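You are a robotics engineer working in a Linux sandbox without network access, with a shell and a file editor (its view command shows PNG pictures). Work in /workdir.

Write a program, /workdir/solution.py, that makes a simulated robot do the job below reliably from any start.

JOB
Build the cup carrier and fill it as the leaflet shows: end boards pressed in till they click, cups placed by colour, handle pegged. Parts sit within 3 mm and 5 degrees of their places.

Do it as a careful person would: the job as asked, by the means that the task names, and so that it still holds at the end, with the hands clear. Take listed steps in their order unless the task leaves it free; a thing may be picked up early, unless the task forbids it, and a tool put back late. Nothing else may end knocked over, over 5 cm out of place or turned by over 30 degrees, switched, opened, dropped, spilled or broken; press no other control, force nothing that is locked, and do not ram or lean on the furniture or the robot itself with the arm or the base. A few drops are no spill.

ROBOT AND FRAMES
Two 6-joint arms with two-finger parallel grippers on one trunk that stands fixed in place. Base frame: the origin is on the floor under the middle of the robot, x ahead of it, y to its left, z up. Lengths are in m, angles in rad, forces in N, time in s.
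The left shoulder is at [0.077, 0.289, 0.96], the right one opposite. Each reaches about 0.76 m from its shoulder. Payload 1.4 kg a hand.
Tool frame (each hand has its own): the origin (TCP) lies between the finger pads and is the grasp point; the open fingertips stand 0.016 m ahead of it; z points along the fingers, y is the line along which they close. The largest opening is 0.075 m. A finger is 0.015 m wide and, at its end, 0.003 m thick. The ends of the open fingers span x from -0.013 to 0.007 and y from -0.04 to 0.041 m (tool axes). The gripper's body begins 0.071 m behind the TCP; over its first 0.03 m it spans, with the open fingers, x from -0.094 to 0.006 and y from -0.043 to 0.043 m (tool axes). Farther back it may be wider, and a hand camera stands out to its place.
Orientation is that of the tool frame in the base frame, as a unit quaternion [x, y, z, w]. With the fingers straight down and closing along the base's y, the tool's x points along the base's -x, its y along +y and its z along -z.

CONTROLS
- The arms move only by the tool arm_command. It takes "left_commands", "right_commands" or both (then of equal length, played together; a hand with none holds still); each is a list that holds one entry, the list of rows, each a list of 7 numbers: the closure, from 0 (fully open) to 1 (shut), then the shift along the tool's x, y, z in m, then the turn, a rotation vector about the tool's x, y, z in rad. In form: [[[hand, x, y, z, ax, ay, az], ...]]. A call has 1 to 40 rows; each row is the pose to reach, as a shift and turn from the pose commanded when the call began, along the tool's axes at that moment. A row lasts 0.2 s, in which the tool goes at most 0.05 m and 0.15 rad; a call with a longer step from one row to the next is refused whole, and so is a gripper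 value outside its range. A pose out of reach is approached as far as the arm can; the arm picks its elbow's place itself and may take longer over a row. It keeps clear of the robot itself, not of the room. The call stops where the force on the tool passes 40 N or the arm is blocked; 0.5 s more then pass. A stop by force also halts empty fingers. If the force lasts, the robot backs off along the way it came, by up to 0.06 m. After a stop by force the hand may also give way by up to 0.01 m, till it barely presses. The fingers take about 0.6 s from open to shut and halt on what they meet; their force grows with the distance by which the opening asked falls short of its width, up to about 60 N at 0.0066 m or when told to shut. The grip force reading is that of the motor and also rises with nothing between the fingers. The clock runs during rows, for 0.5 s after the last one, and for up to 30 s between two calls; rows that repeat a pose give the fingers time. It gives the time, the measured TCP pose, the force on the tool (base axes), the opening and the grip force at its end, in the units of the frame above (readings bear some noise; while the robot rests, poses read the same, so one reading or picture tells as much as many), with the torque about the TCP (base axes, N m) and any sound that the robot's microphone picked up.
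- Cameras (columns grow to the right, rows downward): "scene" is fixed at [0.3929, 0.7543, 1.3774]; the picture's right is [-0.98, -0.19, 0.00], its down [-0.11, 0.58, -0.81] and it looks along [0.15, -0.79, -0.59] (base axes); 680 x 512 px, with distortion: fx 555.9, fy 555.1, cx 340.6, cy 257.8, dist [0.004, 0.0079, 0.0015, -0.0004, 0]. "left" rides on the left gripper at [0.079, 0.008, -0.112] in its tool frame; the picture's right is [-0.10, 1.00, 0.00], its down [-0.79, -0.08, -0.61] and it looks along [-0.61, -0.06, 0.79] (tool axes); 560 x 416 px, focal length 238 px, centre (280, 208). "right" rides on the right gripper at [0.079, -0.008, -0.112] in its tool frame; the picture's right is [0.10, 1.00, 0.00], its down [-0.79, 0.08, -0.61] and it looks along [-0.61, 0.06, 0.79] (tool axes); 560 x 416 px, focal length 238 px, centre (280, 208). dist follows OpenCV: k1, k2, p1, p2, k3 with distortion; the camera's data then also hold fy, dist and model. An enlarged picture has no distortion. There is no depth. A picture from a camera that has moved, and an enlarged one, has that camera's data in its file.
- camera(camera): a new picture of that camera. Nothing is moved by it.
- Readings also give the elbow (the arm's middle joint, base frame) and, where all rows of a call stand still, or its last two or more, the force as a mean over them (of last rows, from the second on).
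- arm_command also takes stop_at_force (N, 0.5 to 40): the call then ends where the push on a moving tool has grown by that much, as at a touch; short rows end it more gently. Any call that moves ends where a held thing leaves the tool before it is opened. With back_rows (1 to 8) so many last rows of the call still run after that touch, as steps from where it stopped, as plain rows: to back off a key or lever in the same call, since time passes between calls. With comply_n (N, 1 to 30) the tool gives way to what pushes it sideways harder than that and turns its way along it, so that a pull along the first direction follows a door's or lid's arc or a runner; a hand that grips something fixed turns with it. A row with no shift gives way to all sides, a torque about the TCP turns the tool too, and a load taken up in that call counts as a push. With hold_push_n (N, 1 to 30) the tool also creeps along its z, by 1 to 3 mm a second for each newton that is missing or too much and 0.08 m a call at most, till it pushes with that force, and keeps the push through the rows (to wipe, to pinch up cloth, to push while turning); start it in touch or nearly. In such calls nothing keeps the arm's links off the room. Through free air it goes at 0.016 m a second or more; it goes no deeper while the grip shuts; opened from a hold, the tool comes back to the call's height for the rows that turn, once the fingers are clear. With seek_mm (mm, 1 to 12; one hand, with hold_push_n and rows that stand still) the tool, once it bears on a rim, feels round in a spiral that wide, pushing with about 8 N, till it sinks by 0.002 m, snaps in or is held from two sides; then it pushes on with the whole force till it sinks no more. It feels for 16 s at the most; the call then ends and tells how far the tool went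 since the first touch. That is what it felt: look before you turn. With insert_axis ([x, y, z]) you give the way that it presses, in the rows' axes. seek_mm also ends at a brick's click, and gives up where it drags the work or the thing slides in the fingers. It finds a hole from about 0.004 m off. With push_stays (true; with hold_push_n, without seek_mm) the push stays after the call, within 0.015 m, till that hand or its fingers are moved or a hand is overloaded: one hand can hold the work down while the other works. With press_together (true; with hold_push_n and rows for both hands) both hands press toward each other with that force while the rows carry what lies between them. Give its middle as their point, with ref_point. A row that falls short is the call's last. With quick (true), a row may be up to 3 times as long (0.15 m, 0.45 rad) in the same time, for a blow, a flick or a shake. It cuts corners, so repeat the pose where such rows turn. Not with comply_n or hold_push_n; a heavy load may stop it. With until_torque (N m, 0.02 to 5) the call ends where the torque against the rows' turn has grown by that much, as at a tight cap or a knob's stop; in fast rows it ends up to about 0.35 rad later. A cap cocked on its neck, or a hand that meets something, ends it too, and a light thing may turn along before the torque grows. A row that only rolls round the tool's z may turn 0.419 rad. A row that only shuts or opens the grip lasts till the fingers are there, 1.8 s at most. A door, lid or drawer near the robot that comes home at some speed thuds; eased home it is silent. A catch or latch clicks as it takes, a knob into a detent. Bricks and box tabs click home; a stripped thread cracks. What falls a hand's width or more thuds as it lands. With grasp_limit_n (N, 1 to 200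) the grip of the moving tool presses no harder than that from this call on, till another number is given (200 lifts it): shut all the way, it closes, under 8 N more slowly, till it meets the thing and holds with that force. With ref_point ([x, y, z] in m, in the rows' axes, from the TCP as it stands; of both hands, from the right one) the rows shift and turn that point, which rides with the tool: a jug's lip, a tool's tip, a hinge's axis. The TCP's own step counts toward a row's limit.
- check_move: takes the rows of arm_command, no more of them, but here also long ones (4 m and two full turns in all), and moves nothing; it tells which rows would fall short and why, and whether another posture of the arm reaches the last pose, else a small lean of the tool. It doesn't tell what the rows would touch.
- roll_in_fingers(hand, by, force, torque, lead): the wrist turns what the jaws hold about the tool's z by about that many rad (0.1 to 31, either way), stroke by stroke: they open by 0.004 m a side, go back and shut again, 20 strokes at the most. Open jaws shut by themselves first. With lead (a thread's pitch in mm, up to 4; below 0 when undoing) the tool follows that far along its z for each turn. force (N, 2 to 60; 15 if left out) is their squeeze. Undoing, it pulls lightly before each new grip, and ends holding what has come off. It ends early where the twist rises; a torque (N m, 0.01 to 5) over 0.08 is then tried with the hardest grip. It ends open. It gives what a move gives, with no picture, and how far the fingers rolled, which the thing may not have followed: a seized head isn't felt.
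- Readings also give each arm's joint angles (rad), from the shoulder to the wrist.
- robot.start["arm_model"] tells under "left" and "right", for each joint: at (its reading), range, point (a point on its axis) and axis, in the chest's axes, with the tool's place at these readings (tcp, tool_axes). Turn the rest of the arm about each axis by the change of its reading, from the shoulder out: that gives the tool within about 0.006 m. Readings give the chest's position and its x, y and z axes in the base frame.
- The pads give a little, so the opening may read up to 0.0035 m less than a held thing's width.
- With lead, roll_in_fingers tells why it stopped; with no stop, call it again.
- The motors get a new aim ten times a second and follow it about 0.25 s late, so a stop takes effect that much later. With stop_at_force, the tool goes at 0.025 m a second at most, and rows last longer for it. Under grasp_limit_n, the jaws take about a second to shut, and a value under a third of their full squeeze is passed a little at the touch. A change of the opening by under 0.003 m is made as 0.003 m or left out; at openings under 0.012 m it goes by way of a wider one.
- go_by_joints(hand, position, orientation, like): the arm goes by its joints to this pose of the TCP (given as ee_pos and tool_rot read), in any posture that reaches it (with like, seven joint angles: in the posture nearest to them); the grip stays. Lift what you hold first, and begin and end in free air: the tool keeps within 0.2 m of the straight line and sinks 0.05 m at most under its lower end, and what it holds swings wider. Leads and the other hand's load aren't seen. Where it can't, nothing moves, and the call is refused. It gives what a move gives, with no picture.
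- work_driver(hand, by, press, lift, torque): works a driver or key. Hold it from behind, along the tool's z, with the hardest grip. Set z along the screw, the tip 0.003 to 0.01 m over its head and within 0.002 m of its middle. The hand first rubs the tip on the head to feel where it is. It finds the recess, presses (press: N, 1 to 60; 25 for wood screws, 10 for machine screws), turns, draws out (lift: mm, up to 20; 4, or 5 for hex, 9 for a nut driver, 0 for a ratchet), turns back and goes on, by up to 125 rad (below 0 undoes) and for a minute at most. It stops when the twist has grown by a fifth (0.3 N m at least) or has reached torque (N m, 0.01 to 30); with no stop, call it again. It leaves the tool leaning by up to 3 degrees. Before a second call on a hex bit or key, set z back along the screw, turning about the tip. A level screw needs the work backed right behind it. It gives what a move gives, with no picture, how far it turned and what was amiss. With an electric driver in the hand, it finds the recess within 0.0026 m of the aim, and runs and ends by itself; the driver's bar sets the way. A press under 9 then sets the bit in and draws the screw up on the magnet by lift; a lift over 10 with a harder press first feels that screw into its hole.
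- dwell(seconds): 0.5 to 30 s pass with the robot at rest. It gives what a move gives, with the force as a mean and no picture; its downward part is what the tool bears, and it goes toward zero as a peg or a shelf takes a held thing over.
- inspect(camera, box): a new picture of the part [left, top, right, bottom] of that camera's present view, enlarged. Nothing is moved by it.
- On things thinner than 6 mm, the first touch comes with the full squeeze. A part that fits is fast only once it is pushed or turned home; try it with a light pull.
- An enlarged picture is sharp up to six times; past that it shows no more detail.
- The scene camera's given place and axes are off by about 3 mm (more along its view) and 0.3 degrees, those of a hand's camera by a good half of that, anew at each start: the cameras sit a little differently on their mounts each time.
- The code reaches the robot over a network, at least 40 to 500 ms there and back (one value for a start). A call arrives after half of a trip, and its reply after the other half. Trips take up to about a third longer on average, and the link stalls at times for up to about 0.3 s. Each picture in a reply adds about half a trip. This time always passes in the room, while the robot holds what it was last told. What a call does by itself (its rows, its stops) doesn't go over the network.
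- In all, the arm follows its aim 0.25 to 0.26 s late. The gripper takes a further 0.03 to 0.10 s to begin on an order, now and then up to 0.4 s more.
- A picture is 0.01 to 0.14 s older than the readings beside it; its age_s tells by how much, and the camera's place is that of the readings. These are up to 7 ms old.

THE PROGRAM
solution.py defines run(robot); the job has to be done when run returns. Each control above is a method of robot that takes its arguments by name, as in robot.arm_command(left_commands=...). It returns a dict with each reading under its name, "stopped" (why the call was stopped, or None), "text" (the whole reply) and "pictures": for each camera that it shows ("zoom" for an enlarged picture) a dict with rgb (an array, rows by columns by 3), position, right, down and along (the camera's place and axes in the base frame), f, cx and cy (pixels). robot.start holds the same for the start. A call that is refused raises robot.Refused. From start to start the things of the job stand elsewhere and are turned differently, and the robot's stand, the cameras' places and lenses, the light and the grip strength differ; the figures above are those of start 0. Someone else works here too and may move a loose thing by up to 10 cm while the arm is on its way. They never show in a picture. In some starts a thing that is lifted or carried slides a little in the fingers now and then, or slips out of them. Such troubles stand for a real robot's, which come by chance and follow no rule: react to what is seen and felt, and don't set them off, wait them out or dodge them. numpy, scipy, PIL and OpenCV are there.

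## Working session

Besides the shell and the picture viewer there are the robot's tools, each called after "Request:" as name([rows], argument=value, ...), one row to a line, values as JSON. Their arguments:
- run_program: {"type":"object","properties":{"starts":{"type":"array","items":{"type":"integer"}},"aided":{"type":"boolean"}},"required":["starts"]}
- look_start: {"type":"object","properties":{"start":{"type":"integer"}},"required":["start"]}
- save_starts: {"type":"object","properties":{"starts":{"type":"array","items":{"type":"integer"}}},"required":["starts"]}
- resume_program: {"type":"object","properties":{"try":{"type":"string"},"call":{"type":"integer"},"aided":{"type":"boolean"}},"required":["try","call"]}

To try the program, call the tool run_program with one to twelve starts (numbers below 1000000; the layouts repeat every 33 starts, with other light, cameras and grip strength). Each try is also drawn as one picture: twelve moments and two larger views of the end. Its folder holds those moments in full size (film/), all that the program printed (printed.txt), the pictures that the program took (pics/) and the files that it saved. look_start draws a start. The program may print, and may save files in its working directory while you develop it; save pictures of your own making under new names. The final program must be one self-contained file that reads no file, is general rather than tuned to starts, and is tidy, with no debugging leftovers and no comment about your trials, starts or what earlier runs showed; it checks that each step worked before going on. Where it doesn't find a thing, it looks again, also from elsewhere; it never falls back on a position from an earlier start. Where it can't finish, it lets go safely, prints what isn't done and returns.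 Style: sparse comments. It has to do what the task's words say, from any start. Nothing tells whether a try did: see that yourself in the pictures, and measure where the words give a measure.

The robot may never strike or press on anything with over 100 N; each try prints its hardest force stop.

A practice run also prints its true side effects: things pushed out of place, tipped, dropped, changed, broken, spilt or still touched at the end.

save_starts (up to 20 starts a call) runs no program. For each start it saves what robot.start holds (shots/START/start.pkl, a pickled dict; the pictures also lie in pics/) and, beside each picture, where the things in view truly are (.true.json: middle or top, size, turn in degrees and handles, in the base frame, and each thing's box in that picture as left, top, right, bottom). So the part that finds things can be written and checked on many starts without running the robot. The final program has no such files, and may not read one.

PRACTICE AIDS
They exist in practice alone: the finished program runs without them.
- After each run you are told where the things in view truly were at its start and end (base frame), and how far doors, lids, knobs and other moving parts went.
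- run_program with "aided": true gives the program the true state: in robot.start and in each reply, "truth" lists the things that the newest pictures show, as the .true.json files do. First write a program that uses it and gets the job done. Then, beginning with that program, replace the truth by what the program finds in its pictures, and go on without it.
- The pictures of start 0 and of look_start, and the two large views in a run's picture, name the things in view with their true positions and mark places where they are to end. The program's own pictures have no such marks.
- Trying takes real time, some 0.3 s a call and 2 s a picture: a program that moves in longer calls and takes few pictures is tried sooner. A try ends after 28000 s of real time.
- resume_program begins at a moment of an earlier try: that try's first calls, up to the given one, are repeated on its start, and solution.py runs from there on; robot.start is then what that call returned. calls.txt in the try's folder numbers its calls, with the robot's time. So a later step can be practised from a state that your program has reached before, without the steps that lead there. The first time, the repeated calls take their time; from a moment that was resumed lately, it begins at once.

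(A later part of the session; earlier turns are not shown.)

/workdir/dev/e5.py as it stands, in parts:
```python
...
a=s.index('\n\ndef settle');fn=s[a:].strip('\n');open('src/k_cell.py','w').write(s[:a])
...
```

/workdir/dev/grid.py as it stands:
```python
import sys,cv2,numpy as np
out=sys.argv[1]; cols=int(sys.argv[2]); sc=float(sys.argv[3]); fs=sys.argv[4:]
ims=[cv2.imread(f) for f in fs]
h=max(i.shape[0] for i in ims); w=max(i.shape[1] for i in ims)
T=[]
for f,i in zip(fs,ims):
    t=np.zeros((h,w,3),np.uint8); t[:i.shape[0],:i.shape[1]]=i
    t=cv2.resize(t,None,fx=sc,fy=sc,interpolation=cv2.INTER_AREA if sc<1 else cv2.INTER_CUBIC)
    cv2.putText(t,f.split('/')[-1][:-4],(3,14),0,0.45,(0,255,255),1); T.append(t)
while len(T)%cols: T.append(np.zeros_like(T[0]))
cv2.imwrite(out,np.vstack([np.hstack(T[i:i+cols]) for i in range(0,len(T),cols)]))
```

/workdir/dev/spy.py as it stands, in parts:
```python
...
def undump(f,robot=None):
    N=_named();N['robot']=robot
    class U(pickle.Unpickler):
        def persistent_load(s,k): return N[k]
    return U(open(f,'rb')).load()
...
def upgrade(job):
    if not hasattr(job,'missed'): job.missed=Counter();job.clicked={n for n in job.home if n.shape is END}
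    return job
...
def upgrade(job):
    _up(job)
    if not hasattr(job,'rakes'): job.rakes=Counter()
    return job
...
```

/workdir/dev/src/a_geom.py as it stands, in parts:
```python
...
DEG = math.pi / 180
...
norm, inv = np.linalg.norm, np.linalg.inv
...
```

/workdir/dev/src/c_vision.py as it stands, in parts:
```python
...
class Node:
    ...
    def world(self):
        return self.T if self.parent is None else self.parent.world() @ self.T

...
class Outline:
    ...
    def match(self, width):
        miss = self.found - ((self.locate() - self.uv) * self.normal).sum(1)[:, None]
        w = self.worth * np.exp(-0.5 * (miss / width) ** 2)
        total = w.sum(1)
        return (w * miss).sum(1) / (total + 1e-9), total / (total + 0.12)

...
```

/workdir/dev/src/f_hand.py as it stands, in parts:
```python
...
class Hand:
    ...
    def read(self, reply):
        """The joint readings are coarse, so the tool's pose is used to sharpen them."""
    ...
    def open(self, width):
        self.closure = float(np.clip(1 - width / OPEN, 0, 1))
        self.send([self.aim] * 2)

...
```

```bash
cd /workdir/dev; cat t64.py | head -30; cat live.py; cat > t113.py <<'E'
from off2 import *
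import dbg,glob,re
dbg.spy=lambda *a: None
for d in sorted(glob.glob('../runs/036_start*')):
    L=open(d+'/log.txt').read().splitlines()
    for i,l in enumerate(L):
        if ' PLAN end board' in l:
            looks=[x for x in L[i:i+12] if re.match(r'\d+ \d+s look',x)][:2]
            n=int(looks[1].split()[0])
            J,views,sights,subject,guesses=undump(f'{d}/look{n:04d}.pkl');upgrade(J)
            try: J.match(views,sights,subject,())
            except Upset as e: print(e)
            s=subject.parent
            if s.seat is None: print(d,'free');continue
            rack=s.parent.world()
            T=inv(rack)@subject.world()
            at=[x for x in L[i:i+14] if ' shut ' in x][:1]
            print(d[-3:],n,'slot y',round(T[1,3]*1e3,1),'lean outward',round(math.asin(T[1,2])/DEG*np.sign(T[1,3]),2),round(subject.share,2),at)
E
OMP_NUM_THREADS=1 python t113.py
```

```text
from dbg import *
def stream(f):
    with open(f,'rb') as o:
        while True:
            try: yield pickle.load(o)
            except EOFError: return
if __name__=='__main__':
  for m in stream('../runs/023_start2/moves.pkl'):
    if 178<=m['n']<=185 or 221<=m['n']<=228: print(m['n'],m['q0'].round(2),m['goal'].round(2),((m['q']-m['goal'])*1e3).round(),m['force'],m['pace'])
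np.set_printoptions(legacy='1.25',precision=4,suppress=True,linewidth=200)
class Proxy:
    is_robot=True;truth=[]
    def __init__(s,r): s.r,s.start,s.Refused,s.n,s.t=r,r.start,r.Refused,0,0
    def __getattr__(s,k):
        def f(**a):
            s.n+=1;out=getattr(s.r,k)(**a);s.t=out.get('time_s',s.t);s.truth=(s.truth+[out['truth']])[-2:] if 'truth' in out and k in('camera','inspect') else s.truth;return out
        return f
def spy(*a):
    with open('log.txt','a') as f: print(f'{PX.n} {PX.t:.0f}s',*a,file=f)
def spy_reply(hand,reply):
    t=[l for l in reply['text'].splitlines() if not l.startswith(('left_','right_','time_s','chest','left joints','right joints'))]
    if t: spy('   reply',hand.name,' | '.join(t)[:260])
def spy_look(job,views,*a):
    for v in views: v.tones={}
    dump((job,views,*a),f'look{PX.n:04d}.pkl')
def spy_fit(job,views,fit,subject):
    with open('truth.pkl','ab') as f: pickle.dump(dict(n=PX.n,truth=PX.truth[-len(views):],subject=job.things.index(subject),held=[job.things.index(h.load) for h in job.hands if h.load],est=[(n.name,n.world(),n.middle(),n.chain()[-1] is job.base.parent) for n in job.things]),f)
    ims=[draw(v,None,None,1,fit) for v in views];h=max(i.shape[0] for i in ims)
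    cv2.imwrite(f'look{PX.n:04d}.jpg',np.hstack([np.pad(i,((0,h-i.shape[0]),(0,0),(0,0))) for i in ims])[...,::-1])
def checkpoint(job): spy('checkpoint');dump((job,PX.n),f'ck{PX.n:04d}.pkl')
def spy_move(h,before,drag,pace,free):
    with open('moves.pkl','ab') as f: pickle.dump(dict(n=PX.n,side=h.side,q0=before,q=h.q,goal=h.goal,drag=drag,sag=h.sag.copy(),push=h.push,pace=pace,free=free,load=h.load and h.load.name,force=h.force),f)
_run=run
def run(robot):
    global PX
    PX=Proxy(robot);t=time.time()
    try:
        if RESUME:
            job,PX.n=undump(RESUME,PX);upgrade(job);Job.__init__=lambda s,r:s.__dict__.update(job.__dict__);Job.begin=lambda s:None;_run(PX)
        else: _run(PX)
    except Exception as e:
        import traceback;spy(traceback.format_exc());print('EXC',repr(e))
    spy('end',round(time.time()-t),round(time.process_time()))
def spy_views(views,family,known):
    cv2.imwrite(f'look{PX.n:04d}.jpg',draw(views[-1],family,family+known,1)[...,::-1])
    for v in views: v.tones={}
    dump((views,family,known),f'find{PX.n:04d}.pkl')
100 288 slot y 72.1 lean outward 0.16 0.84 ['292 514s shut 0.0075 [-0.3 -0.2 -0.8  0.1 -0.  -0.1]']
100 332 slot y 108.0 lean outward -0.11 0.78 ['336 586s shut 0.0372 [-1.4 -0.7 -0.5 -0.1  0.1  0. ]']
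101 255 slot y 107.8 lean outward -0.06 0.8 ['257 486s shut 0.0371 [ 1.1  0.6 -0.2  0.1  0.1  0. ]']
101 299 slot y 72.0 lean outward -0.08 0.8 ['301 579s shut 0.0371 [ 0.8 -0.5  0.5  0.2  0.1  0.2]']
102 329 slot y 108.6 lean outward -0.23 0.83 ['332 634s shut 0.0075 [-0.4 -0.2  0.1  0.1 -0.1 -0.1]']
102 375 slot y 72.1 lean outward -0.46 0.85 ['377 704s shut 0.0073 [-2.6  0.7 -1.3  0.1 -0.3 -0. ]']
103 284 slot y 72.1 lean outward -0.05 0.86 ['287 519s shut 0.0072 [-2.4  0.5 -2.  -0.2 -0.3  0.1]']
103 325 slot y 108.8 lean outward 0.02 0.87 ['329 582s shut 0.0072 [-2.6 -1.4 -2.8  0.  -0.4  0.1]']
103 344 slot y -0.1 lean outward 0.06 0.83 []
104 262 slot y 72.1 lean outward -0.56 0.85 ['264 482s shut 0.0074 [-0.9  0.2 -1.9  0.1 -0.1 -0. ]']
104 305 slot y 108.5 lean outward -0.16 0.84 ['308 557s shut 0.0074 [ 0.7 -0.7  2.4  0.1 -0.  -0. ]']
105 231 slot y 108.3 lean outward -0.07 0.83 ['234 418s shut 0.0074 [ 0.2 -0.6 -0.3 -0.3 -0.2  0. ]']
105 274 slot y 71.6 lean outward 0.1 0.88 ['277 489s shut 0.0072 [ 0.5 -1.4  0.6 -0.1 -0.3  0. ]']
106 238 slot y 108.3 lean outward 3.02 0.73 ['241 429s shut 0.0074 [-1.1 -0.8 -0.7 -0.1 -0.2 -0.3]']Traceback (most recent call last):
  File "/workdir/dev/t113.py", line 9, in <module>
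    n=int(looks[1].split()[0])
          ~~~~~^^^
IndexError: list index out of range
```

```bash
cd /workdir/runs; awk '/PLAN handle bar/{f=1} f' 036_start120/log.txt | grep -v -E "travel|watch|checkpoint" | cut -c1-200 | head -170
```

```text
936 1635s PLAN handle bar left True 6.5 [-117.7    0.    10.7    0.   138.     0. ] 0.009269620918529594 0.0062850552904243325 [0.7588 0.4031 1.9058 0.0519 1.7527 0.2082]
939 1642s look [1.8] [0.84] 4 [-0.1 -1.4  1.4  0.1  0.2 -0.1] [1.06, 1.25, 1.25] 0.82 [0.82]
941 1644s look [3.5] [0.84] 1 [ 0.   0.1 -1.2  0.2  0.  -0.1] [1.25, 1.25, 1.26] 0.84 [0.84]
943 1647s at [-2.7 -0.6  0.1  0.  -0.1  0.1]
944 1649s shut 0.013 [-2.7 -0.5  0.  -0.  -0.1  0.1]
952 1675s look [4.0, 1.5] [0.83, 0.85] 11 [ 3.9  1.2  2.4 -0.3  0.1  0.3] [ 0.1 -2.2  0.5 -0.1  0.2  0. ] [1.27, 1.26, 1.27] 0.85 [0.84, 0.87]
952 1675s      seen [-240.2    3.9   -4.2    0.9    0.1   -0.3] [0.1 1.3 0.3] [ 2.2 -0.5  0.  -0.2 -0.  -0.1]
955 1678s look [4.0, 1.5] [0.83, 0.85] 6 [-0.7  0.1 -0.   0.  -0.1 -0.1] [ 0.4  0.2  0.2 -0.  -0.   0. ] [1.26, 1.26, 1.26] 0.85 [0.83, 0.87]
955 1678s      seen [-226.7    1.    -3.4    0.3    0.3   -0.1] [-0.3  0.5 -1.1] [ 2.4 -0.5 -0.2 -0.2 -0.  -0. ]
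956 1681s      again [-225.2    0.3   -1.9    0.1    0.2   -0. ] [-0.9 -0.8 -0.6]
957 1682s      again [-224.3    0.7    1.    -0.1   -0.2    0.1] [-0.5 -0.9 -1. ]
958 1684s      in [-215.3    3.3  -11.5    1.     2.    -0.2] [-3.8  2.6  0.4]
959 1687s      shaken [-214.6    3.2  -10.3    0.9    2.3   -0.3] [-3.8  1.   0.1]
961 1687s look [3.8, 1.5] [0.84, 0.85] 9 [ 1.2 -1.  -0.8  0.2  0.2 -0. ] [ 0.5  1.   0.8 -0.1  0.  -0. ] [1.27, 1.26, 1.26] 0.85 [0.82, 0.87]
961 1687s      seen [-219.     1.8   -6.9    0.7    0.5   -0.6] [-3.8  1.   0.1] [ 2.4 -0.5 -0.1 -0.2 -2.  -0. ]
964 1690s look [4.0, 1.5] [0.83, 0.85] 8 [-1.2  1.  -0.5 -0.2 -0.2  0. ] [ 0.4 -0.1 -0.5 -0.   0.1  0. ] [1.27, 1.27, 1.27] 0.85 [0.84, 0.87]
964 1690s      seen [-220.     1.9    5.8   -0.3   -0.8    0.3] [ 0.4 -1.9 -1.7] [ 2.4 -0.5 -0.1 -0.2 -2.  -0. ]
965 1692s      again [-223.8   -0.3    0.2   -0.     0.1   -0. ] [-0.2 -0.3  0.3]
966 1694s      in [-214.8    1.7  -10.6    0.7    1.9   -0.3] [-4.   2.3  0.1]
967 1697s      shaken [-213.8    2.6   -9.8    0.9    2.3   -0.2] [-2.4  2.2 -0.7]
969 1697s look [3.6, 1.5] [0.84, 0.86] 9 [ 1.6 -0.9 -0.5  0.2  0.2 -0. ] [ 0.6  0.9  0.8 -0.1  0.  -0. ] [1.27, 1.27, 1.28] 0.86 [0.84, 0.87]
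969 1697s      seen [-218.9    1.2   -9.9    0.8    2.    -0.3] [-2.4  2.2 -0.7] [ 2.4 -0.5  0.1 -0.3 -2.4  0. ]
972 1700s look [3.7, 1.5] [0.84, 0.86] 8 [-0.8  1.4  0.1 -0.3 -0.2 -0.1] [ 0.7 -0.2 -0.3 -0.   0.   0.1] [1.27, 1.27, 1.27] 0.85 [0.83, 0.87]
972 1700s      seen [-223.7    3.9   -1.3    0.3    0.4    0.4] [ 0.7 -1.   0.8] [ 2.5 -0.5 -0.1 -0.3 -2.4 -0. ]
973 1703s      again [-222.7   -0.9    0.5   -0.3   -0.1   -0.1] [0.8 0.  0.6]
974 1705s      in [-215.4    1.    -8.1    0.6    1.7   -0.5] [-6.2  2.4  0.1]
975 1708s      shaken [-213.3    1.6   -7.5    0.6    1.8   -0.3] [-2.6  1.1 -0.3]
977 1708s look [3.6, 1.5] [0.84, 0.85] 10 [ 1.7 -1.7 -0.8  0.3  0.2  0.1] [-0.1  1.3  0.6  0.  -0.  -0.1] [1.27, 1.27, 1.27] 0.85 [0.82, 0.87]
977 1708s      seen [-219.1   -0.9   -7.9    0.5    1.7   -0.7] [-2.6  1.1 -0.3] [ 2.6 -0.5 -0.1 -0.3 -2.6  0. ]
980 1711s look [3.8, 1.5] [0.84, 0.86] 8 [-0.9  1.3  0.2 -0.2 -0.2 -0.1] [ 0.8 -0.2 -0.3 -0.   0.   0. ] [1.27, 1.27, 1.27] 0.86 [0.84, 0.87]
980 1711s      seen [-223.6    2.2   -0.2    0.1    0.2    0. ] [ 0.  -0.1 -0.2] [ 2.5 -0.5 -0.2 -0.2 -2.6 -0. ]
981 1713s      again [-224.    -0.1   -1.3    0.2    0.     0. ] [ 0.2 -0.4  0.5]
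982 1714s      again [-225.2   -0.5   -0.7    0.3    0.1   -0.1] [ 0.2  0.4 -2. ]
983 1716s      in [-215.2    1.6   -7.9    0.4    1.6   -0.3] [-5.5  1.7  1. ]
984 1719s      shaken [-214.2    3.    -7.7    0.4    2.1   -0.3] [-3.6  1.9  1.3]
986 1719s look [3.6, 1.5] [0.84, 0.85] 9 [ 1.8 -1.3 -0.5  0.3  0.1  0.1] [ 0.1  0.8  0.6 -0.1 -0.  -0.1] [1.26, 1.26, 1.26] 0.84 [0.81, 0.87]
986 1719s      seen [-219.1    0.5   -8.1    0.2    1.9   -0.6] [-3.6  1.9  1.3] [ 2.5 -0.5 -0.  -0.2 -3.  -0. ]
989 1722s look [3.7, 1.5] [0.85, 0.85] 9 [-1.1  1.5 -0.1 -0.3 -0.1 -0.2] [ 0.7 -0.2 -0.5  0.   0.1  0.1] [1.27, 1.27, 1.28] 0.86 [0.84, 0.87]
989 1722s      seen [-224.1    3.2   -0.4    0.1    0.4    0.2] [ 0.2 -1.4 -0.1] [ 2.5 -0.5 -0.1 -0.3 -3.   0. ]
990 1724s      again [-223.9   -0.3    0.1   -0.     0.1   -0.1] [0.5 0.2 0. ]
991 1726s      in [-215.7    1.5   -9.3    0.5    1.7   -0.4] [-4.2  4.1  1.4]
992 1730s      shaken [-213.7    1.2   -8.     0.6    1.8   -0.4] [-2.2  2.5 -1.2]
994 1730s look [3.5, 1.5] [0.83, 0.85] 8 [ 1.2 -0.8 -0.9  0.1  0.3  0.1] [ 0.5  1.   0.3 -0.1  0.1 -0. ] [1.25, 1.26, 1.26] 0.84 [0.8, 0.88]
994 1730s      seen [-218.9   -0.2   -8.5    0.5    2.    -0.5] [-2.2  2.5 -1.2] [ 2.6 -0.5 -0.1 -0.3 -3.   0. ]
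997 1732s look [3.8, 1.5] [0.84, 0.85] 8 [-0.7  0.8  0.  -0.2 -0.2 -0. ] [ 0.5 -0.1 -0.2 -0.   0.   0. ] [1.27, 1.27, 1.28] 0.86 [0.85, 0.87]
997 1732s      seen [-222.6    0.9    2.4   -0.3   -0.3    0.1] [ 0.9 -0.7 -1. ] [ 2.6 -0.5 -0.2 -0.3 -3.  -0. ]
998 1735s      again [-224.2   -0.5   -0.3    0.2   -0.    -0.1] [-0.5  1.5 -0.6]
999 1737s      in [-215.3    1.9   -9.2    0.6    2.    -0.2] [-5.   3.   0.8]
1000 1740s      shaken [-213.7    3.    -6.7    0.6    2.     0.1] [-3.   1.   0.3]
1002 1740s look [3.5, 1.5] [0.85, 0.85] 10 [ 2.  -1.5 -0.5  0.2  0.2  0.1] [-0.   0.9  0.5 -0.  -0.  -0.1] [1.27, 1.27, 1.27] 0.85 [0.83, 0.87]
1002 1740s      seen [-219.5    0.3   -7.6    0.5    2.1   -0.2] [-3.   1.   0.3] [ 2.8 -0.5 -0.4 -0.2 -3.1 -0. ]
1005 1743s look [3.7, 1.5] [0.84, 0.85] 8 [-1.2  1.2 -0.2 -0.2 -0.2 -0.1] [ 0.7 -0.1 -0.3  0.   0.1  0.1] [1.27, 1.27, 1.27] 0.85 [0.82, 0.88]
1005 1743s      seen [-223.2    3.4    0.4    0.4    0.2    0.4] [ 1.2 -0.8  0.1] [ 2.6 -0.5 -0.2 -0.3 -3.1  0. ]
1006 1745s      again [-223.8    0.3    0.     0.2   -0.     0.1] [ 1.2  0.1 -0.1]
1007 1747s      in [-217.2    1.4  -10.3    0.6    1.8   -0.3] [-5.3  2.7  1.1]
1008 1750s      shaken [-215.4    1.7   -9.5    0.5    2.1   -0.5] [-3.4  0.8  0.1]
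1010 1750s look [3.5, 1.5] [0.84, 0.85] 9 [ 1.1 -1.8 -0.3  0.2  0.2  0.2] [-0.2  0.9  0.5 -0.  -0.  -0.1] [1.26, 1.26, 1.27] 0.85 [0.81, 0.88]
1010 1750s      seen [-219.3   -1.8  -10.1    0.4    2.2   -0.8] [-3.4  0.8  0.1] [ 2.9 -0.5 -0.6 -0.3 -3.1 -0. ]
1013 1753s look [3.7, 1.5] [0.84, 0.85] 8 [-0.8  1.6 -0.2 -0.2 -0.2 -0.1] [ 0.8 -0.4 -0.2 -0.   0.   0. ] [1.27, 1.27, 1.27] 0.86 [0.84, 0.87]
1013 1753s      seen [-222.     2.5    1.3    0.1   -0.2    0.4] [ 0.8 -1.  -0.3] [ 2.6 -0.5 -0.1 -0.3 -3.1 -0. ]
1014 1756s      again [-223.4    0.8    1.7   -0.    -0.3    0.1] [ 0.3 -1.7 -0.2]
1015 1757s      again [-223.7    1.2    0.2    0.    -0.1    0.2] [0.3 0.7 0.4]
1016 1759s      in [-217.2    1.6   -9.1    0.5    1.6   -0.5] [-4.3  2.5  1.4]
1017 1762s      shaken [-213.8    2.6   -8.1    0.4    1.7   -0. ] [-2.7  1.4 -0.7]
1019 1762s look [3.5, 1.5] [0.83, 0.85] 9 [ 1.5 -0.9 -0.4  0.2  0.2  0. ] [ 0.4  1.   0.1 -0.1 -0.  -0.1] [1.26, 1.26, 1.26] 0.84 [0.81, 0.88]
1019 1762s      seen [-219.     0.6   -8.9    0.2    1.8   -0.2] [-2.7  1.4 -0.7] [ 2.8 -0.5 -0.3 -0.2 -3.2 -0. ]
1020 1765s UPSET the handle bar does not go in
1020 1765s PLAN handle bar left True 3.6 [-117.7    0.    10.7    0.   138.     0. ] None 0.007142984164713249 [0.7374 0.4966 1.7505 0.1064 1.7396 0.1972]
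1025 1776s look [3.8, 1.5] [0.84, 0.85] 13 [ 2.9  1.1 -1.  -0.3  0.  -0.1] [-2.7 -1.9 -2.6  0.3 -0.3  0. ] [1.26, 1.26, 1.27] 0.85 [0.83, 0.87]
1025 1776s      seen [-238.2    1.7    0.5    0.2   -0.1    0.3] [ 0.4 -1.1 -0.9] [ 2.7 -0.5 -0.4 -0.3 -3.1 -0. ]
1028 1780s look [3.7, 1.5] [0.84, 0.85] 7 [ 0.  -0.6 -0.1  0.1 -0.   0. ] [-0.3  0.4 -0.1  0.  -0.1 -0. ] [1.27, 1.27, 1.27] 0.86 [0.84, 0.88]
1028 1780s      seen [-227.7    0.1   -3.5    0.3    0.1   -0.2] [-0.6  0.6  0.3] [ 2.6 -0.5 -0.1 -0.3 -3.1 -0. ]
1029 1783s      again [-224.9    0.5   -2.7    0.2    0.2    0.1] [-1.4  1.4 -0.5]
1030 1784s      again [-223.7    0.    -0.7   -0.2    0.1    0.1] [-0.3 -0.4 -1.8]
1031 1786s      in [-207.2    0.2   -0.9    0.1    0.2   -0.1] [-1.5  0.3  0.3]
1033 1786s look [3.7, 1.5] [0.84, 0.85] 10 [ 1.  -0.3 -1.1 -0.   0.1  0. ] [ 0.4  1.2 -0.2 -0.1  0.  -0. ] [1.27, 1.27, 1.27] 0.86 [0.85, 0.87]
1033 1786s      seen [-212.9    0.4   -0.3    0.     0.1   -0.2] [-1.5  0.3  0.3] [ 2.9 -0.5 -0.6 -0.2 -3.3 -0. ]
1036 1788s look [3.8, 1.5] [0.84, 0.85] 8 [-0.4  0.6  0.2 -0.1 -0.1 -0.1] [ 0.5  0.1  0.   0.  -0.1 -0. ] [1.26, 1.27, 1.27] 0.85 [0.84, 0.87]
1036 1788s      seen [-220.8    0.6    3.    -0.1   -0.4   -0.1] [ 2.1 -0.6 -0.1] [ 2.7 -0.5 -0.3 -0.2 -3.2 -0. ]
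1037 1791s      again [-223.1    0.1    0.4   -0.3   -0.1    0.2] [0.4 0.  0.7]
1038 1793s      in [-217.8    1.6  -10.7    0.6    1.9   -0.5] [-5.   2.9  0.6]
1039 1796s      shaken [-216.2    2.5   -9.6    0.9    2.2   -0.4] [-3.3  1.3 -0.3]
1041 1796s look [3.5, 1.5] [0.84, 0.85] 10 [ 1.5 -1.8 -0.3  0.4  0.3  0.1] [-0.9  0.6  0.3 -0.  -0.1 -0.1] [1.27, 1.27, 1.27] 0.85 [0.83, 0.88]
1041 1796s      seen [-218.9   -0.6  -10.9    0.7    2.5   -0.8] [-3.3  1.3 -0.3] [ 2.5 -0.6  0.2 -0.3 -3.2  0. ]
1044 1799s look [3.7, 1.5] [0.84, 0.85] 9 [-1.2  1.5 -0.2 -0.3 -0.2 -0.1] [ 0.6 -0.1 -0.5  0.   0.   0. ] [1.27, 1.27, 1.27] 0.86 [0.85, 0.87]
1044 1799s      seen [-223.2    3.     1.7    0.1   -0.1    0.5] [ 1.7 -0.4  0.1] [ 2.7 -0.5 -0.1 -0.3 -3.2 -0. ]
1045 1802s      again [-224.    -0.4   -0.4    0.2    0.1   -0.1] [0.5 0.  0.7]
1046 1804s      in [-216.6    1.3  -10.     0.7    1.9   -0.2] [-4.7  3.2  1.3]
1047 1807s      shaken [-215.4    1.7   -8.8    0.5    2.3   -0.4] [-2.2  1.2 -1.5]
1049 1807s look [3.5, 1.5] [0.84, 0.85] 9 [ 1.4 -1.3 -0.2  0.3  0.2  0. ] [-0.4  0.9  0.4 -0.  -0.  -0. ] [1.27, 1.27, 1.27] 0.85 [0.82, 0.88]
1049 1807s      seen [-218.8   -0.4   -9.8    0.3    2.5   -0.6] [-2.2  1.2 -1.5] [ 2.5 -0.5  0.  -0.2 -3.2 -0. ]
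1052 1810s look [3.7, 1.5] [0.84, 0.85] 8 [-0.5  1.1  0.2 -0.2 -0.2 -0. ] [ 0.6 -0.1 -0.3 -0.  -0.  -0. ] [1.27, 1.27, 1.27] 0.86 [0.84, 0.87]
1052 1810s      seen [-223.9    2.4   -0.1    0.2    0.1    0.2] [ 1.  -1.1 -0.8] [ 2.7 -0.5 -0.2 -0.3 -3.2 -0. ]
1053 1812s      again [-223.2   -1.4    1.3   -0.2   -0.3   -0.2] [ 0.2  0.1 -0.6]
1054 1813s      again [-224.6    0.5   -0.5    0.     0.     0. ] [ 0.3 -0.1 -0.1]
1055 1815s      in [-217.3    1.    -9.9    0.7    1.8   -0.4] [-5.4  2.6  1.5]
1056 1818s      shaken [-214.4    1.7   -8.8    0.6    2.1   -0.2] [-3.4  0.3 -0.6]
1058 1818s look [3.5, 1.5] [0.84, 0.85] 10 [ 1.2 -1.9 -0.6  0.2  0.3  0.2] [-0.4  1.2  0.5 -0.   0.  -0. ] [1.27, 1.27, 1.27] 0.85 [0.83, 0.88]
1058 1818s      seen [-218.8   -1.8   -9.5    0.4    2.4   -0.5] [-3.4  0.3 -0.6] [ 2.9 -0.5 -0.4 -0.2 -3.2 -0. ]
1061 1821s look [3.7, 1.5] [0.84, 0.85] 9 [-0.7  1.7 -0.3 -0.2 -0.3 -0.1] [ 0.7 -0.4 -0.4  0.   0.   0. ] [1.27, 1.27, 1.27] 0.86 [0.84, 0.87]
1061 1821s      seen [-223.7    3.1    0.7    0.3   -0.1    0.1] [ 1.6 -0.5  0. ] [ 2.7 -0.5 -0.1 -0.3 -3.2 -0. ]
1062 1824s      again [-225.4    0.5   -1.2    0.     0.1    0.2] [0.  0.5 0. ]
1063 1825s      again [-224.4    1.4   -0.1    0.     0.1    0.3] [ 0.7 -0.1 -0.5]
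1064 1827s      in [-216.4    0.8   -9.7    0.7    1.9   -0.5] [-5.   3.3  1.4]
1065 1830s      shaken [-212.     0.3   -8.5    0.5    2.    -0.5] [-0.9  2.2 -0.7]
1067 1830s look [3.5, 1.5] [0.84, 0.86] 11 [ 1.9 -1.3 -0.8  0.2  0.3  0.1] [ 0.2  1.6  0.5 -0.1  0.  -0.1] [1.24, 1.27, 1.27] 0.85 [0.83, 0.87]
1067 1830s      seen [-219.1    0.7   -9.3    0.4    2.2   -1.3] [-0.9  2.2 -0.7] [ 3.  -0.5 -0.4 -0.2 -3.2 -0. ]
1070 1833s look [3.7, 1.5] [0.84, 0.85] 9 [-0.7  1.2 -0.3 -0.2 -0.2 -0.1] [ 0.5 -0.2 -0.4  0.  -0.   0. ] [1.27, 1.27, 1.27] 0.86 [0.84, 0.87]
1070 1833s      seen [-224.2    3.    -0.3    0.3    0.3    0.1] [ 1.3 -1.1 -0.2] [ 2.6 -0.5 -0.1 -0.3 -3.2 -0. ]
1071 1835s      again [-222.7   -1.3    1.3   -0.2   -0.3   -0.1] [0.  1.3 0. ]
1072 1836s      again [-223.7    1.5   -0.     0.     0.1    0.2] [0.4 0.2 0. ]
1073 1838s      in [-217.2    1.7   -9.8    0.8    1.8   -0.5] [-5.1  2.5  0.9]
1074 1842s      shaken [-213.8    3.9   -8.1    1.     1.9   -0.1] [-3.   1.3 -0.6]
1076 1842s look [3.5, 1.5] [0.84, 0.85] 10 [ 1.7 -1.7 -0.1  0.2  0.2  0.1] [ 0.1  1.1  0.2 -0.1 -0.1 -0.1] [1.27, 1.27, 1.27] 0.85 [0.83, 0.88]
1076 1842s      seen [-219.    -0.7   -9.3    0.7    2.1    0. ] [-3.   1.3 -0.6] [ 3.  -0.5 -0.5 -0.2 -3.2 -0.1]
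1079 1844s look [3.7, 1.5] [0.84, 0.85] 9 [-0.8  1.4 -0.5 -0.2 -0.2 -0.1] [ 0.5 -0.4 -0.4 -0.   0.   0. ] [1.27, 1.27, 1.27] 0.85 [0.83, 0.88]
1079 1844s      seen [-222.9    3.8    1.7    0.4   -0.2    0.4] [ 0.5 -1.3 -0.8] [ 2.7 -0.5 -0.2 -0.3 -3.2 -0. ]
1080 1847s      again [-223.8   -0.2    0.1    0.2   -0.1   -0.2] [0.1 0.9 0.2]
1081 1849s      in [-217.9    1.2  -10.5    0.6    1.8   -0.3] [-4.7  2.8  0.4]
1082 1852s      shaken [-214.     2.9   -8.1    0.7    1.9   -0.1] [-2.5  1.7 -1. ]
1084 1852s look [3.5, 1.5] [0.84, 0.85] 9 [ 1.8 -1.5 -0.2  0.2  0.2  0.1] [-0.   1.1  0.4 -0.  -0.  -0.1] [1.26, 1.27, 1.27] 0.85 [0.82, 0.88]
1084 1852s      seen [-219.2    0.    -9.3    0.5    2.1   -0.3] [-2.5  1.7 -1. ] [ 3.  -0.5 -0.5 -0.2 -3.2 -0. ]
1087 1854s look [3.7, 1.5] [0.84, 0.85] 8 [-1.1  1.5 -0.5 -0.2 -0.2 -0.1] [ 0.6 -0.3 -0.5  0.   0.   0.1] [1.27, 1.27, 1.27] 0.85 [0.83, 0.88]
1087 1854s      seen [-222.8    3.5    0.5    0.2    0.     0.4] [ 0.1 -1.  -0.4] [ 2.7 -0.5 -0.2 -0.3 -3.2 -0. ]
1088 1857s      again [-223.9   -1.3    0.6   -0.1   -0.2   -0. ] [-0.2 -0.3  0.2]
1089 1858s      again [-224.    -0.4    0.1    0.    -0.1   -0. ] [-0.1  0.6 -0.2]
1090 1860s      in [-216.7    1.2   -8.1    0.5    1.8   -0.1] [-3.8  2.9  0.1]
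1091 1863s      shaken [-214.     2.4   -7.7    0.6    1.8   -0.2] [-2.6  0.1 -0.4]
1093 1863s look [3.5, 1.5] [0.84, 0.85] 10 [ 1.6 -1.5 -0.5  0.2  0.3  0.2] [-0.1  1.   0.3 -0.1  0.  -0.1] [1.27, 1.27, 1.27] 0.86 [0.84, 0.88]
1093 1863s      seen [-218.9   -0.3   -8.8    0.5    2.    -0.5] [-2.6  0.1 -0.4] [ 2.8 -0.5 -0.3 -0.2 -3.2 -0.1]
1094 1866s UPSET the handle bar does not go in
1099 1878s look [2.3] [0.81] 8 [ 2.  -1.6 -0.2  0.1 -0.1 -0.2] [1.21, 1.21, 1.23] 0.83 [0.83]
1106 1889s look [2.9] [0.82] 1 [-1.1  0.6 -0.7 -0.  -0.3  0. ] [1.24, 1.23, 1.23] 0.84 [0.84]
1106 1889s PLAN handle bar left True 4.2 [-117.7    0.    10.7    0.   138.     0. ] 0.02250000013466702 0.0064344825235473175 [0.7222 0.602  1.5836 0.1738 1.725  0.1831]
1109 1892s look [1.8] [0.77] 3 [ 3.1 -0.5 -1.2  0.1  0.2 -0.2] [1.15, 1.18, 1.19] 0.83 [0.83]
1111 1894s look [3.4] [0.82] 3 [ 1.4  0.8 -1.6 -0.   0.1 -0.2] [1.23, 1.22, 1.23] 0.82 [0.82]
1112 1896s at [ 2.8 -0.5 -1.4  0.2  0.4  0. ]
1113 1898s shut 0.0133 [ 1.6 -0.5 -0.5  0.1  0.   0. ]
1120 1915s look [4.0, 1.5] [0.83, 0.85] 21 [ 5.1  1.  -0.4 -0.4  0.1  0.1] [-0.8 -5.3 -0.4  0.4  0.1  0.3] [1.2, 1.26, 1.26] 0.85 [0.83, 0.87]
1120 1915s      seen [-237.4   -0.1   -2.     1.     0.3    0.5] [0.1 0.8 1.1] [-1.4 -0.6  0.8 -0.6  0.  -0.3]
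1123 1918s look [4.0, 1.6] [0.84, 0.85] 9 [-0.4 -1.1 -0.5  0.2 -0.1  0. ] [-0.5  0.5  0.2 -0.  -0.  -0. ] [1.27, 1.27, 1.27] 0.86 [0.84, 0.87]
1123 1918s      seen [-226.4   -0.9   -1.2   -0.     0.4   -0.2] [-1.8  0.8 -0.7] [-1.5 -0.6  0.9 -0.5  0.  -0.4]
1124 1920s      again [-225.4   -1.2   -0.4   -0.1    0.1   -0.2] [-0.4  0.5 -0.4]
1125 1922s      again [-225.     0.4   -1.9   -0.1    0.3    0. ] [-0.8  0.4 -0.6]
1126 1924s      in [-217.     1.   -11.5    0.6    2.1   -0.5] [-5.4  2.9  0.6]
1127 1927s      shaken [-215.3    2.1  -10.7    0.6    2.3   -0.4] [-2.6  1.5 -1.7]
1129 1927s look [3.9, 1.6] [0.84, 0.85] 11 [ 1.  -1.  -0.7  0.2  0.1  0. ] [-0.1  1.   0.3 -0.  -0.1 -0.1] [1.27, 1.27, 1.27] 0.86 [0.85, 0.88]
1129 1927s      seen [-218.9    0.8   -6.9    0.7    0.4   -0.5] [-2.6  1.5 -1.7] [-1.3 -0.6  0.8 -0.8 -2.  -0.4]
1132 1929s look [4.0, 1.6] [0.83, 0.86] 11 [-1.1  1.4 -0.1 -0.2 -0.2 -0.1] [ 0.5 -0.1 -0.5  0.   0.1  0. ] [1.27, 1.27, 1.27] 0.86 [0.85, 0.87]
1132 1929s      seen [-220.7    2.2    3.2   -0.    -0.5    0.3] [ 0.3 -1.7 -0.2] [-1.2 -0.6  0.7 -0.8 -1.9 -0.3]
1133 1931s      again [-223.7   -0.1    0.5    0.    -0.2   -0. ] [ 1.3  0.1 -0.3]
1134 1934s      in [-205.7    0.9   -0.5    0.1   -0.     0. ] [-1.   1.2 -0.7]
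1136 1934s look [4.0, 1.6] [0.84, 0.85] 10 [ 0.3 -0.5  0.1  0.   0.1  0.1] [-0.3  0.3  0.1 -0.  -0.1 -0. ] [1.27, 1.27, 1.27] 0.86 [0.85, 0.87]
1136 1934s      seen [-206.1   -0.3   -0.8    0.2   -0.    -0. ] [-1.   1.2 -0.7] [-1.2 -0.6  0.7 -0.8 -2.  -0.2]
1139 1938s look [4.0, 1.6] [0.83, 0.85] 11 [-0.7 -0.2 -0.4  0.   0.1 -0. ] [ 0.   0.3  0.2  0.  -0.   0. ] [1.27, 1.27, 1.27] 0.85 [0.85, 0.86]
1139 1938s      seen [-185.5    0.4   -0.1   -0.2   -0.     0. ] [-0.8  0.6  0.4] [-1.3 -0.6  0.8 -0.8 -2.1 -0.3]
1140 1941s      in [-165.7    0.3    0.8   -0.1   -0.3    0.3] [-1.9  0.4 -0.9]
1142 1941s look [4.0, 1.6] [0.82, 0.85] 10 [-0.1 -0.1  0.6 -0.   0.   0.1] [-0.1  0.4 -0.1 -0.   0.1 -0. ] [1.26, 1.26, 1.26] 0.86 [0.85, 0.87]
1142 1941s      seen [-165.6    0.2    0.2   -0.1   -0.1    0.3] [-1.9  0.4 -0.9] [-0.9 -0.6  0.2 -0.8 -1.9 -0.2]
1146 1952s look [4.0, 2.0] [0.83, 0.85] 21 [-1.8 -1.3  0.7 -0.1  0.1  0.1] [-4.2  2.5 -2.2 -0.3 -0.2  0.5] [0.95, 1.26, 1.27] 0.87 [0.85, 0.88]
1146 1952s      seen [-39.2  -0.2  -0.8  -0.5   0.1   0.3] [-1.4  0.3  0.2] [-0.5 -0.4 -0.6 -0.4 -1.9 -0.6]
1147 1955s      in [-19.8   0.3  -0.9   0.1   0.    0.2] [-1.3  1.1 -1.2]
1149 1955s look [4.0, 2.0] [0.82, 0.84] 10 [-0.3 -0.4 -0.2 -0.   0.1 -0.1] [-0.2  0.1 -0.   0.1  0.   0. ] [1.25, 1.26, 1.26] 0.86 [0.84, 0.88]
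1149 1955s      seen [-19.9  -0.3  -0.6   0.    0.1   0.3] [-1.3  1.1 -1.2] [-0.3 -0.4 -0.8 -0.3 -1.9 -0.6]
1152 1958s look [4.0, 2.0] [0.83, 0.83] 8 [ 0.1 -0.1 -0.1 -0.1 -0.   0.1] [-0.3 -0.2 -0.1  0.  -0.  -0. ] [1.26, 1.26, 1.26] 0.86 [0.84, 0.87]
1152 1958s      seen [-0.2  0.  -0.7  0.   0.2  0. ] [-1.5  1.1 -0.6] [-0.4 -0.4 -0.8 -0.4 -1.9 -0.6]
1157 1964s look [4.0, 2.0] [0.83, 0.84] 10 [-0.1  0.6  0.1 -0.1 -0.1 -0.1] [ 0.2 -0.1 -0.4  0.1 -0.1 -0. ] [1.26, 1.26, 1.26] 0.86 [0.83, 0.87]
1157 1964s      seen [-0.4 -0.  -0.9 -0.2  0.1  0.2] [ 1.8 -0.7 -0.2] [0. 0. 0. 0. 0. 0.]
1157 1964s SITS handle bar 0.0013118941229913184
1157 1964s PLAN peg right False 12.7 [-10.    0.    0.3   0.   60.    0. ] 0.019652885588257507 0.019652885682969967 [0.7583 0.8371 1.6756 0.1535 1.5969 0.0997]
```

```bash
cd /workdir/dev; cat > t114.py <<'E'
import glob,re,sys,numpy as np
np.set_printoptions(precision=1,suppress=True,linewidth=200)
rows=[]
for d in sorted(glob.glob('../runs/03[0-9]_start*')):
    try: L=open(d+'/log.txt').read().splitlines()
    except: continue
    on=False;last=None;out=[]
    for l in L:
        if ' PLAN ' in l: on='handle bar' in l;hand=l.split()[5] if on else None;g=l[l.find('['):l.find(']')+1]
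        m=re.match(r'(\d+) \d+s\s+(seen|again|in|shaken) \[([^\]]*)\]',l)
        if on and m:
            v=np.array(m[3].split(),float);tip=np.array([v[0],v[1]+122*v[5]/57.3,v[2]-122*v[4]/57.3])
            if m[2]=='in' and last is not None and last[0]<-219:
                out.append((last.copy(),tip.copy(),tip[0]>-210))
                rows.append((*last,*tip,tip[0]>-210,len(out)))
            last=tip
    if out: print(d[8:],len(out),' '.join(f"({a[0]+219:.0f},{a[1]:.1f},{a[2]:.1f})->({b[0]+219:.0f},{b[1]:.0f},{b[2]:.0f}){'+' if ok else '-'}" for a,b,ok in out[:5]))
r=np.array(rows);print(len(r),r[:,6].mean())
f=r[r[:,7]==1];print('first',len(f),f[:,6].mean())
for lo,hi in((-3,-1),(-1,-.5),(-.5,0),(0,.5),(.5,1),(1,3)):
    k=(f[:,2]>=lo)&(f[:,2]<hi);print('z',lo,hi,k.sum(),f[k,6].mean() if k.any() else '')
for lo,hi in((-3,-1),(-1,-.5),(-.5,0),(0,.5),(.5,1),(1,3)):
    k=(f[:,1]>=lo)&(f[:,1]<hi);print('y',lo,hi,k.sum(),f[k,6].mean() if k.any() else '')
E
python t114.py; python grid.py v/a.png 1 1.5 ../runs/036_start120/look0980.jpg ../runs/036_start120/look0986.jpg
```

```text
034_start79 1 (-6,1.3,-3.1)->(13,-1,-1)+
034_start80 5 (-6,-0.0,-0.4)->(11,-0,-6)+ (-6,0.6,0.3)->(4,-0,-2)- (-4,0.0,1.4)->(5,2,-1)- (-5,0.3,0.5)->(5,-1,-2)- (-5,-0.2,1.2)->(9,-2,-4)-
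034_start81 1 (-6,-0.8,-0.6)->(12,-0,-1)+
034_start82 1 (-6,-1.1,-0.4)->(12,-1,-2)+
034_start83 1 (-6,-1.2,0.4)->(12,-0,-1)+
034_start84 1 (-5,1.0,-0.0)->(14,0,-0)+
034_start85 1 (-6,0.9,-0.2)->(12,-0,-2)+
034_start86 1 (-6,-1.3,0.2)->(13,-0,-0)+
035_start88 1 (-6,-0.2,0.5)->(11,3,-4)+
035_start89 2 (-5,-1.8,0.1)->(1,-0,-19)- (-5,0.3,-0.3)->(5,0,-9)-
035_start90 1 (-8,-0.1,-1.1)->(13,-0,-1)+
035_start91 1 (-6,1.4,-1.8)->(14,-1,1)+
035_start92 1 (-6,1.1,-1.1)->(12,-3,-2)+
035_start93 1 (-5,-0.9,0.3)->(13,-1,0)+
035_start94 1 (-6,-0.8,0.1)->(4,-1,-1)-
035_start95 1 (-6,0.2,0.6)->(12,-2,-2)+
035_start96 2 (-7,-0.0,-0.7)->(6,1,-3)- (-6,-1.0,-2.0)->(12,1,-2)+
035_start97 1 (-5,0.8,-0.2)->(13,0,-1)+
035_start98 1 (-5,-1.0,-1.5)->(14,-1,-1)+
035_start99 1 (-6,-1.0,-1.0)->(12,-3,-3)+
036_start100 9 (-5,-0.7,0.1)->(-1,1,-3)- (-5,1.3,-1.0)->(2,-1,-4)- (-6,-0.2,-1.3)->(6,2,-2)- (-6,0.2,-0.6)->(5,0,-2)- (-6,-0.6,-0.6)->(6,0,-1)-
036_start101 4 (-5,0.5,-0.8)->(0,-1,-18)- (-5,-0.4,1.2)->(1,3,-12)- (-4,-1.0,-0.7)->(1,1,-10)- (-6,0.6,-0.5)->(1,-0,-11)-
036_start102 1 (-6,-1.2,-0.4)->(13,0,-1)+
036_start103 2 (-7,0.4,-1.6)->(12,-1,-4)+ (-5,0.4,0.6)->(13,1,-1)+
036_start104 1 (-6,1.3,-2.3)->(13,0,-1)+
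036_start105 1 (-6,0.4,-0.3)->(13,-2,-1)+
036_start107 1 (-5,1.7,-1.5)->(13,-1,-0)+
036_start108 2 (-7,0.0,-2.7)->(3,-2,-6)- (-4,0.4,-0.8)->(12,-1,-1)+
036_start109 1 (-6,0.5,-1.8)->(14,-0,-1)+
036_start120 18 (-5,0.9,1.4)->(4,3,-16)- (-5,-0.3,-0.0)->(4,1,-15)- (-4,-1.1,0.7)->(4,-0,-12)- (-6,-0.7,-0.9)->(4,1,-11)- (-5,-0.5,-0.1)->(3,1,-13)-
036_start129 1 (-5,-0.2,-0.3)->(13,0,-1)+
67 0.43283582089552236
first 31 0.7741935483870968
z -3 -1 10 0.9
z -1 -0.5 3 0.3333333333333333
z -0.5 0 8 1.0
z 0 0.5 6 0.5
z 0.5 1 2 1.0
z 1 3 1 0.0
y -3 -1 7 0.8571428571428571
y -1 -0.5 4 0.5
y -0.5 0 5 0.8
y 0 0.5 5 0.8
y 0.5 1 4 0.5
y 1 3 6 1.0
```

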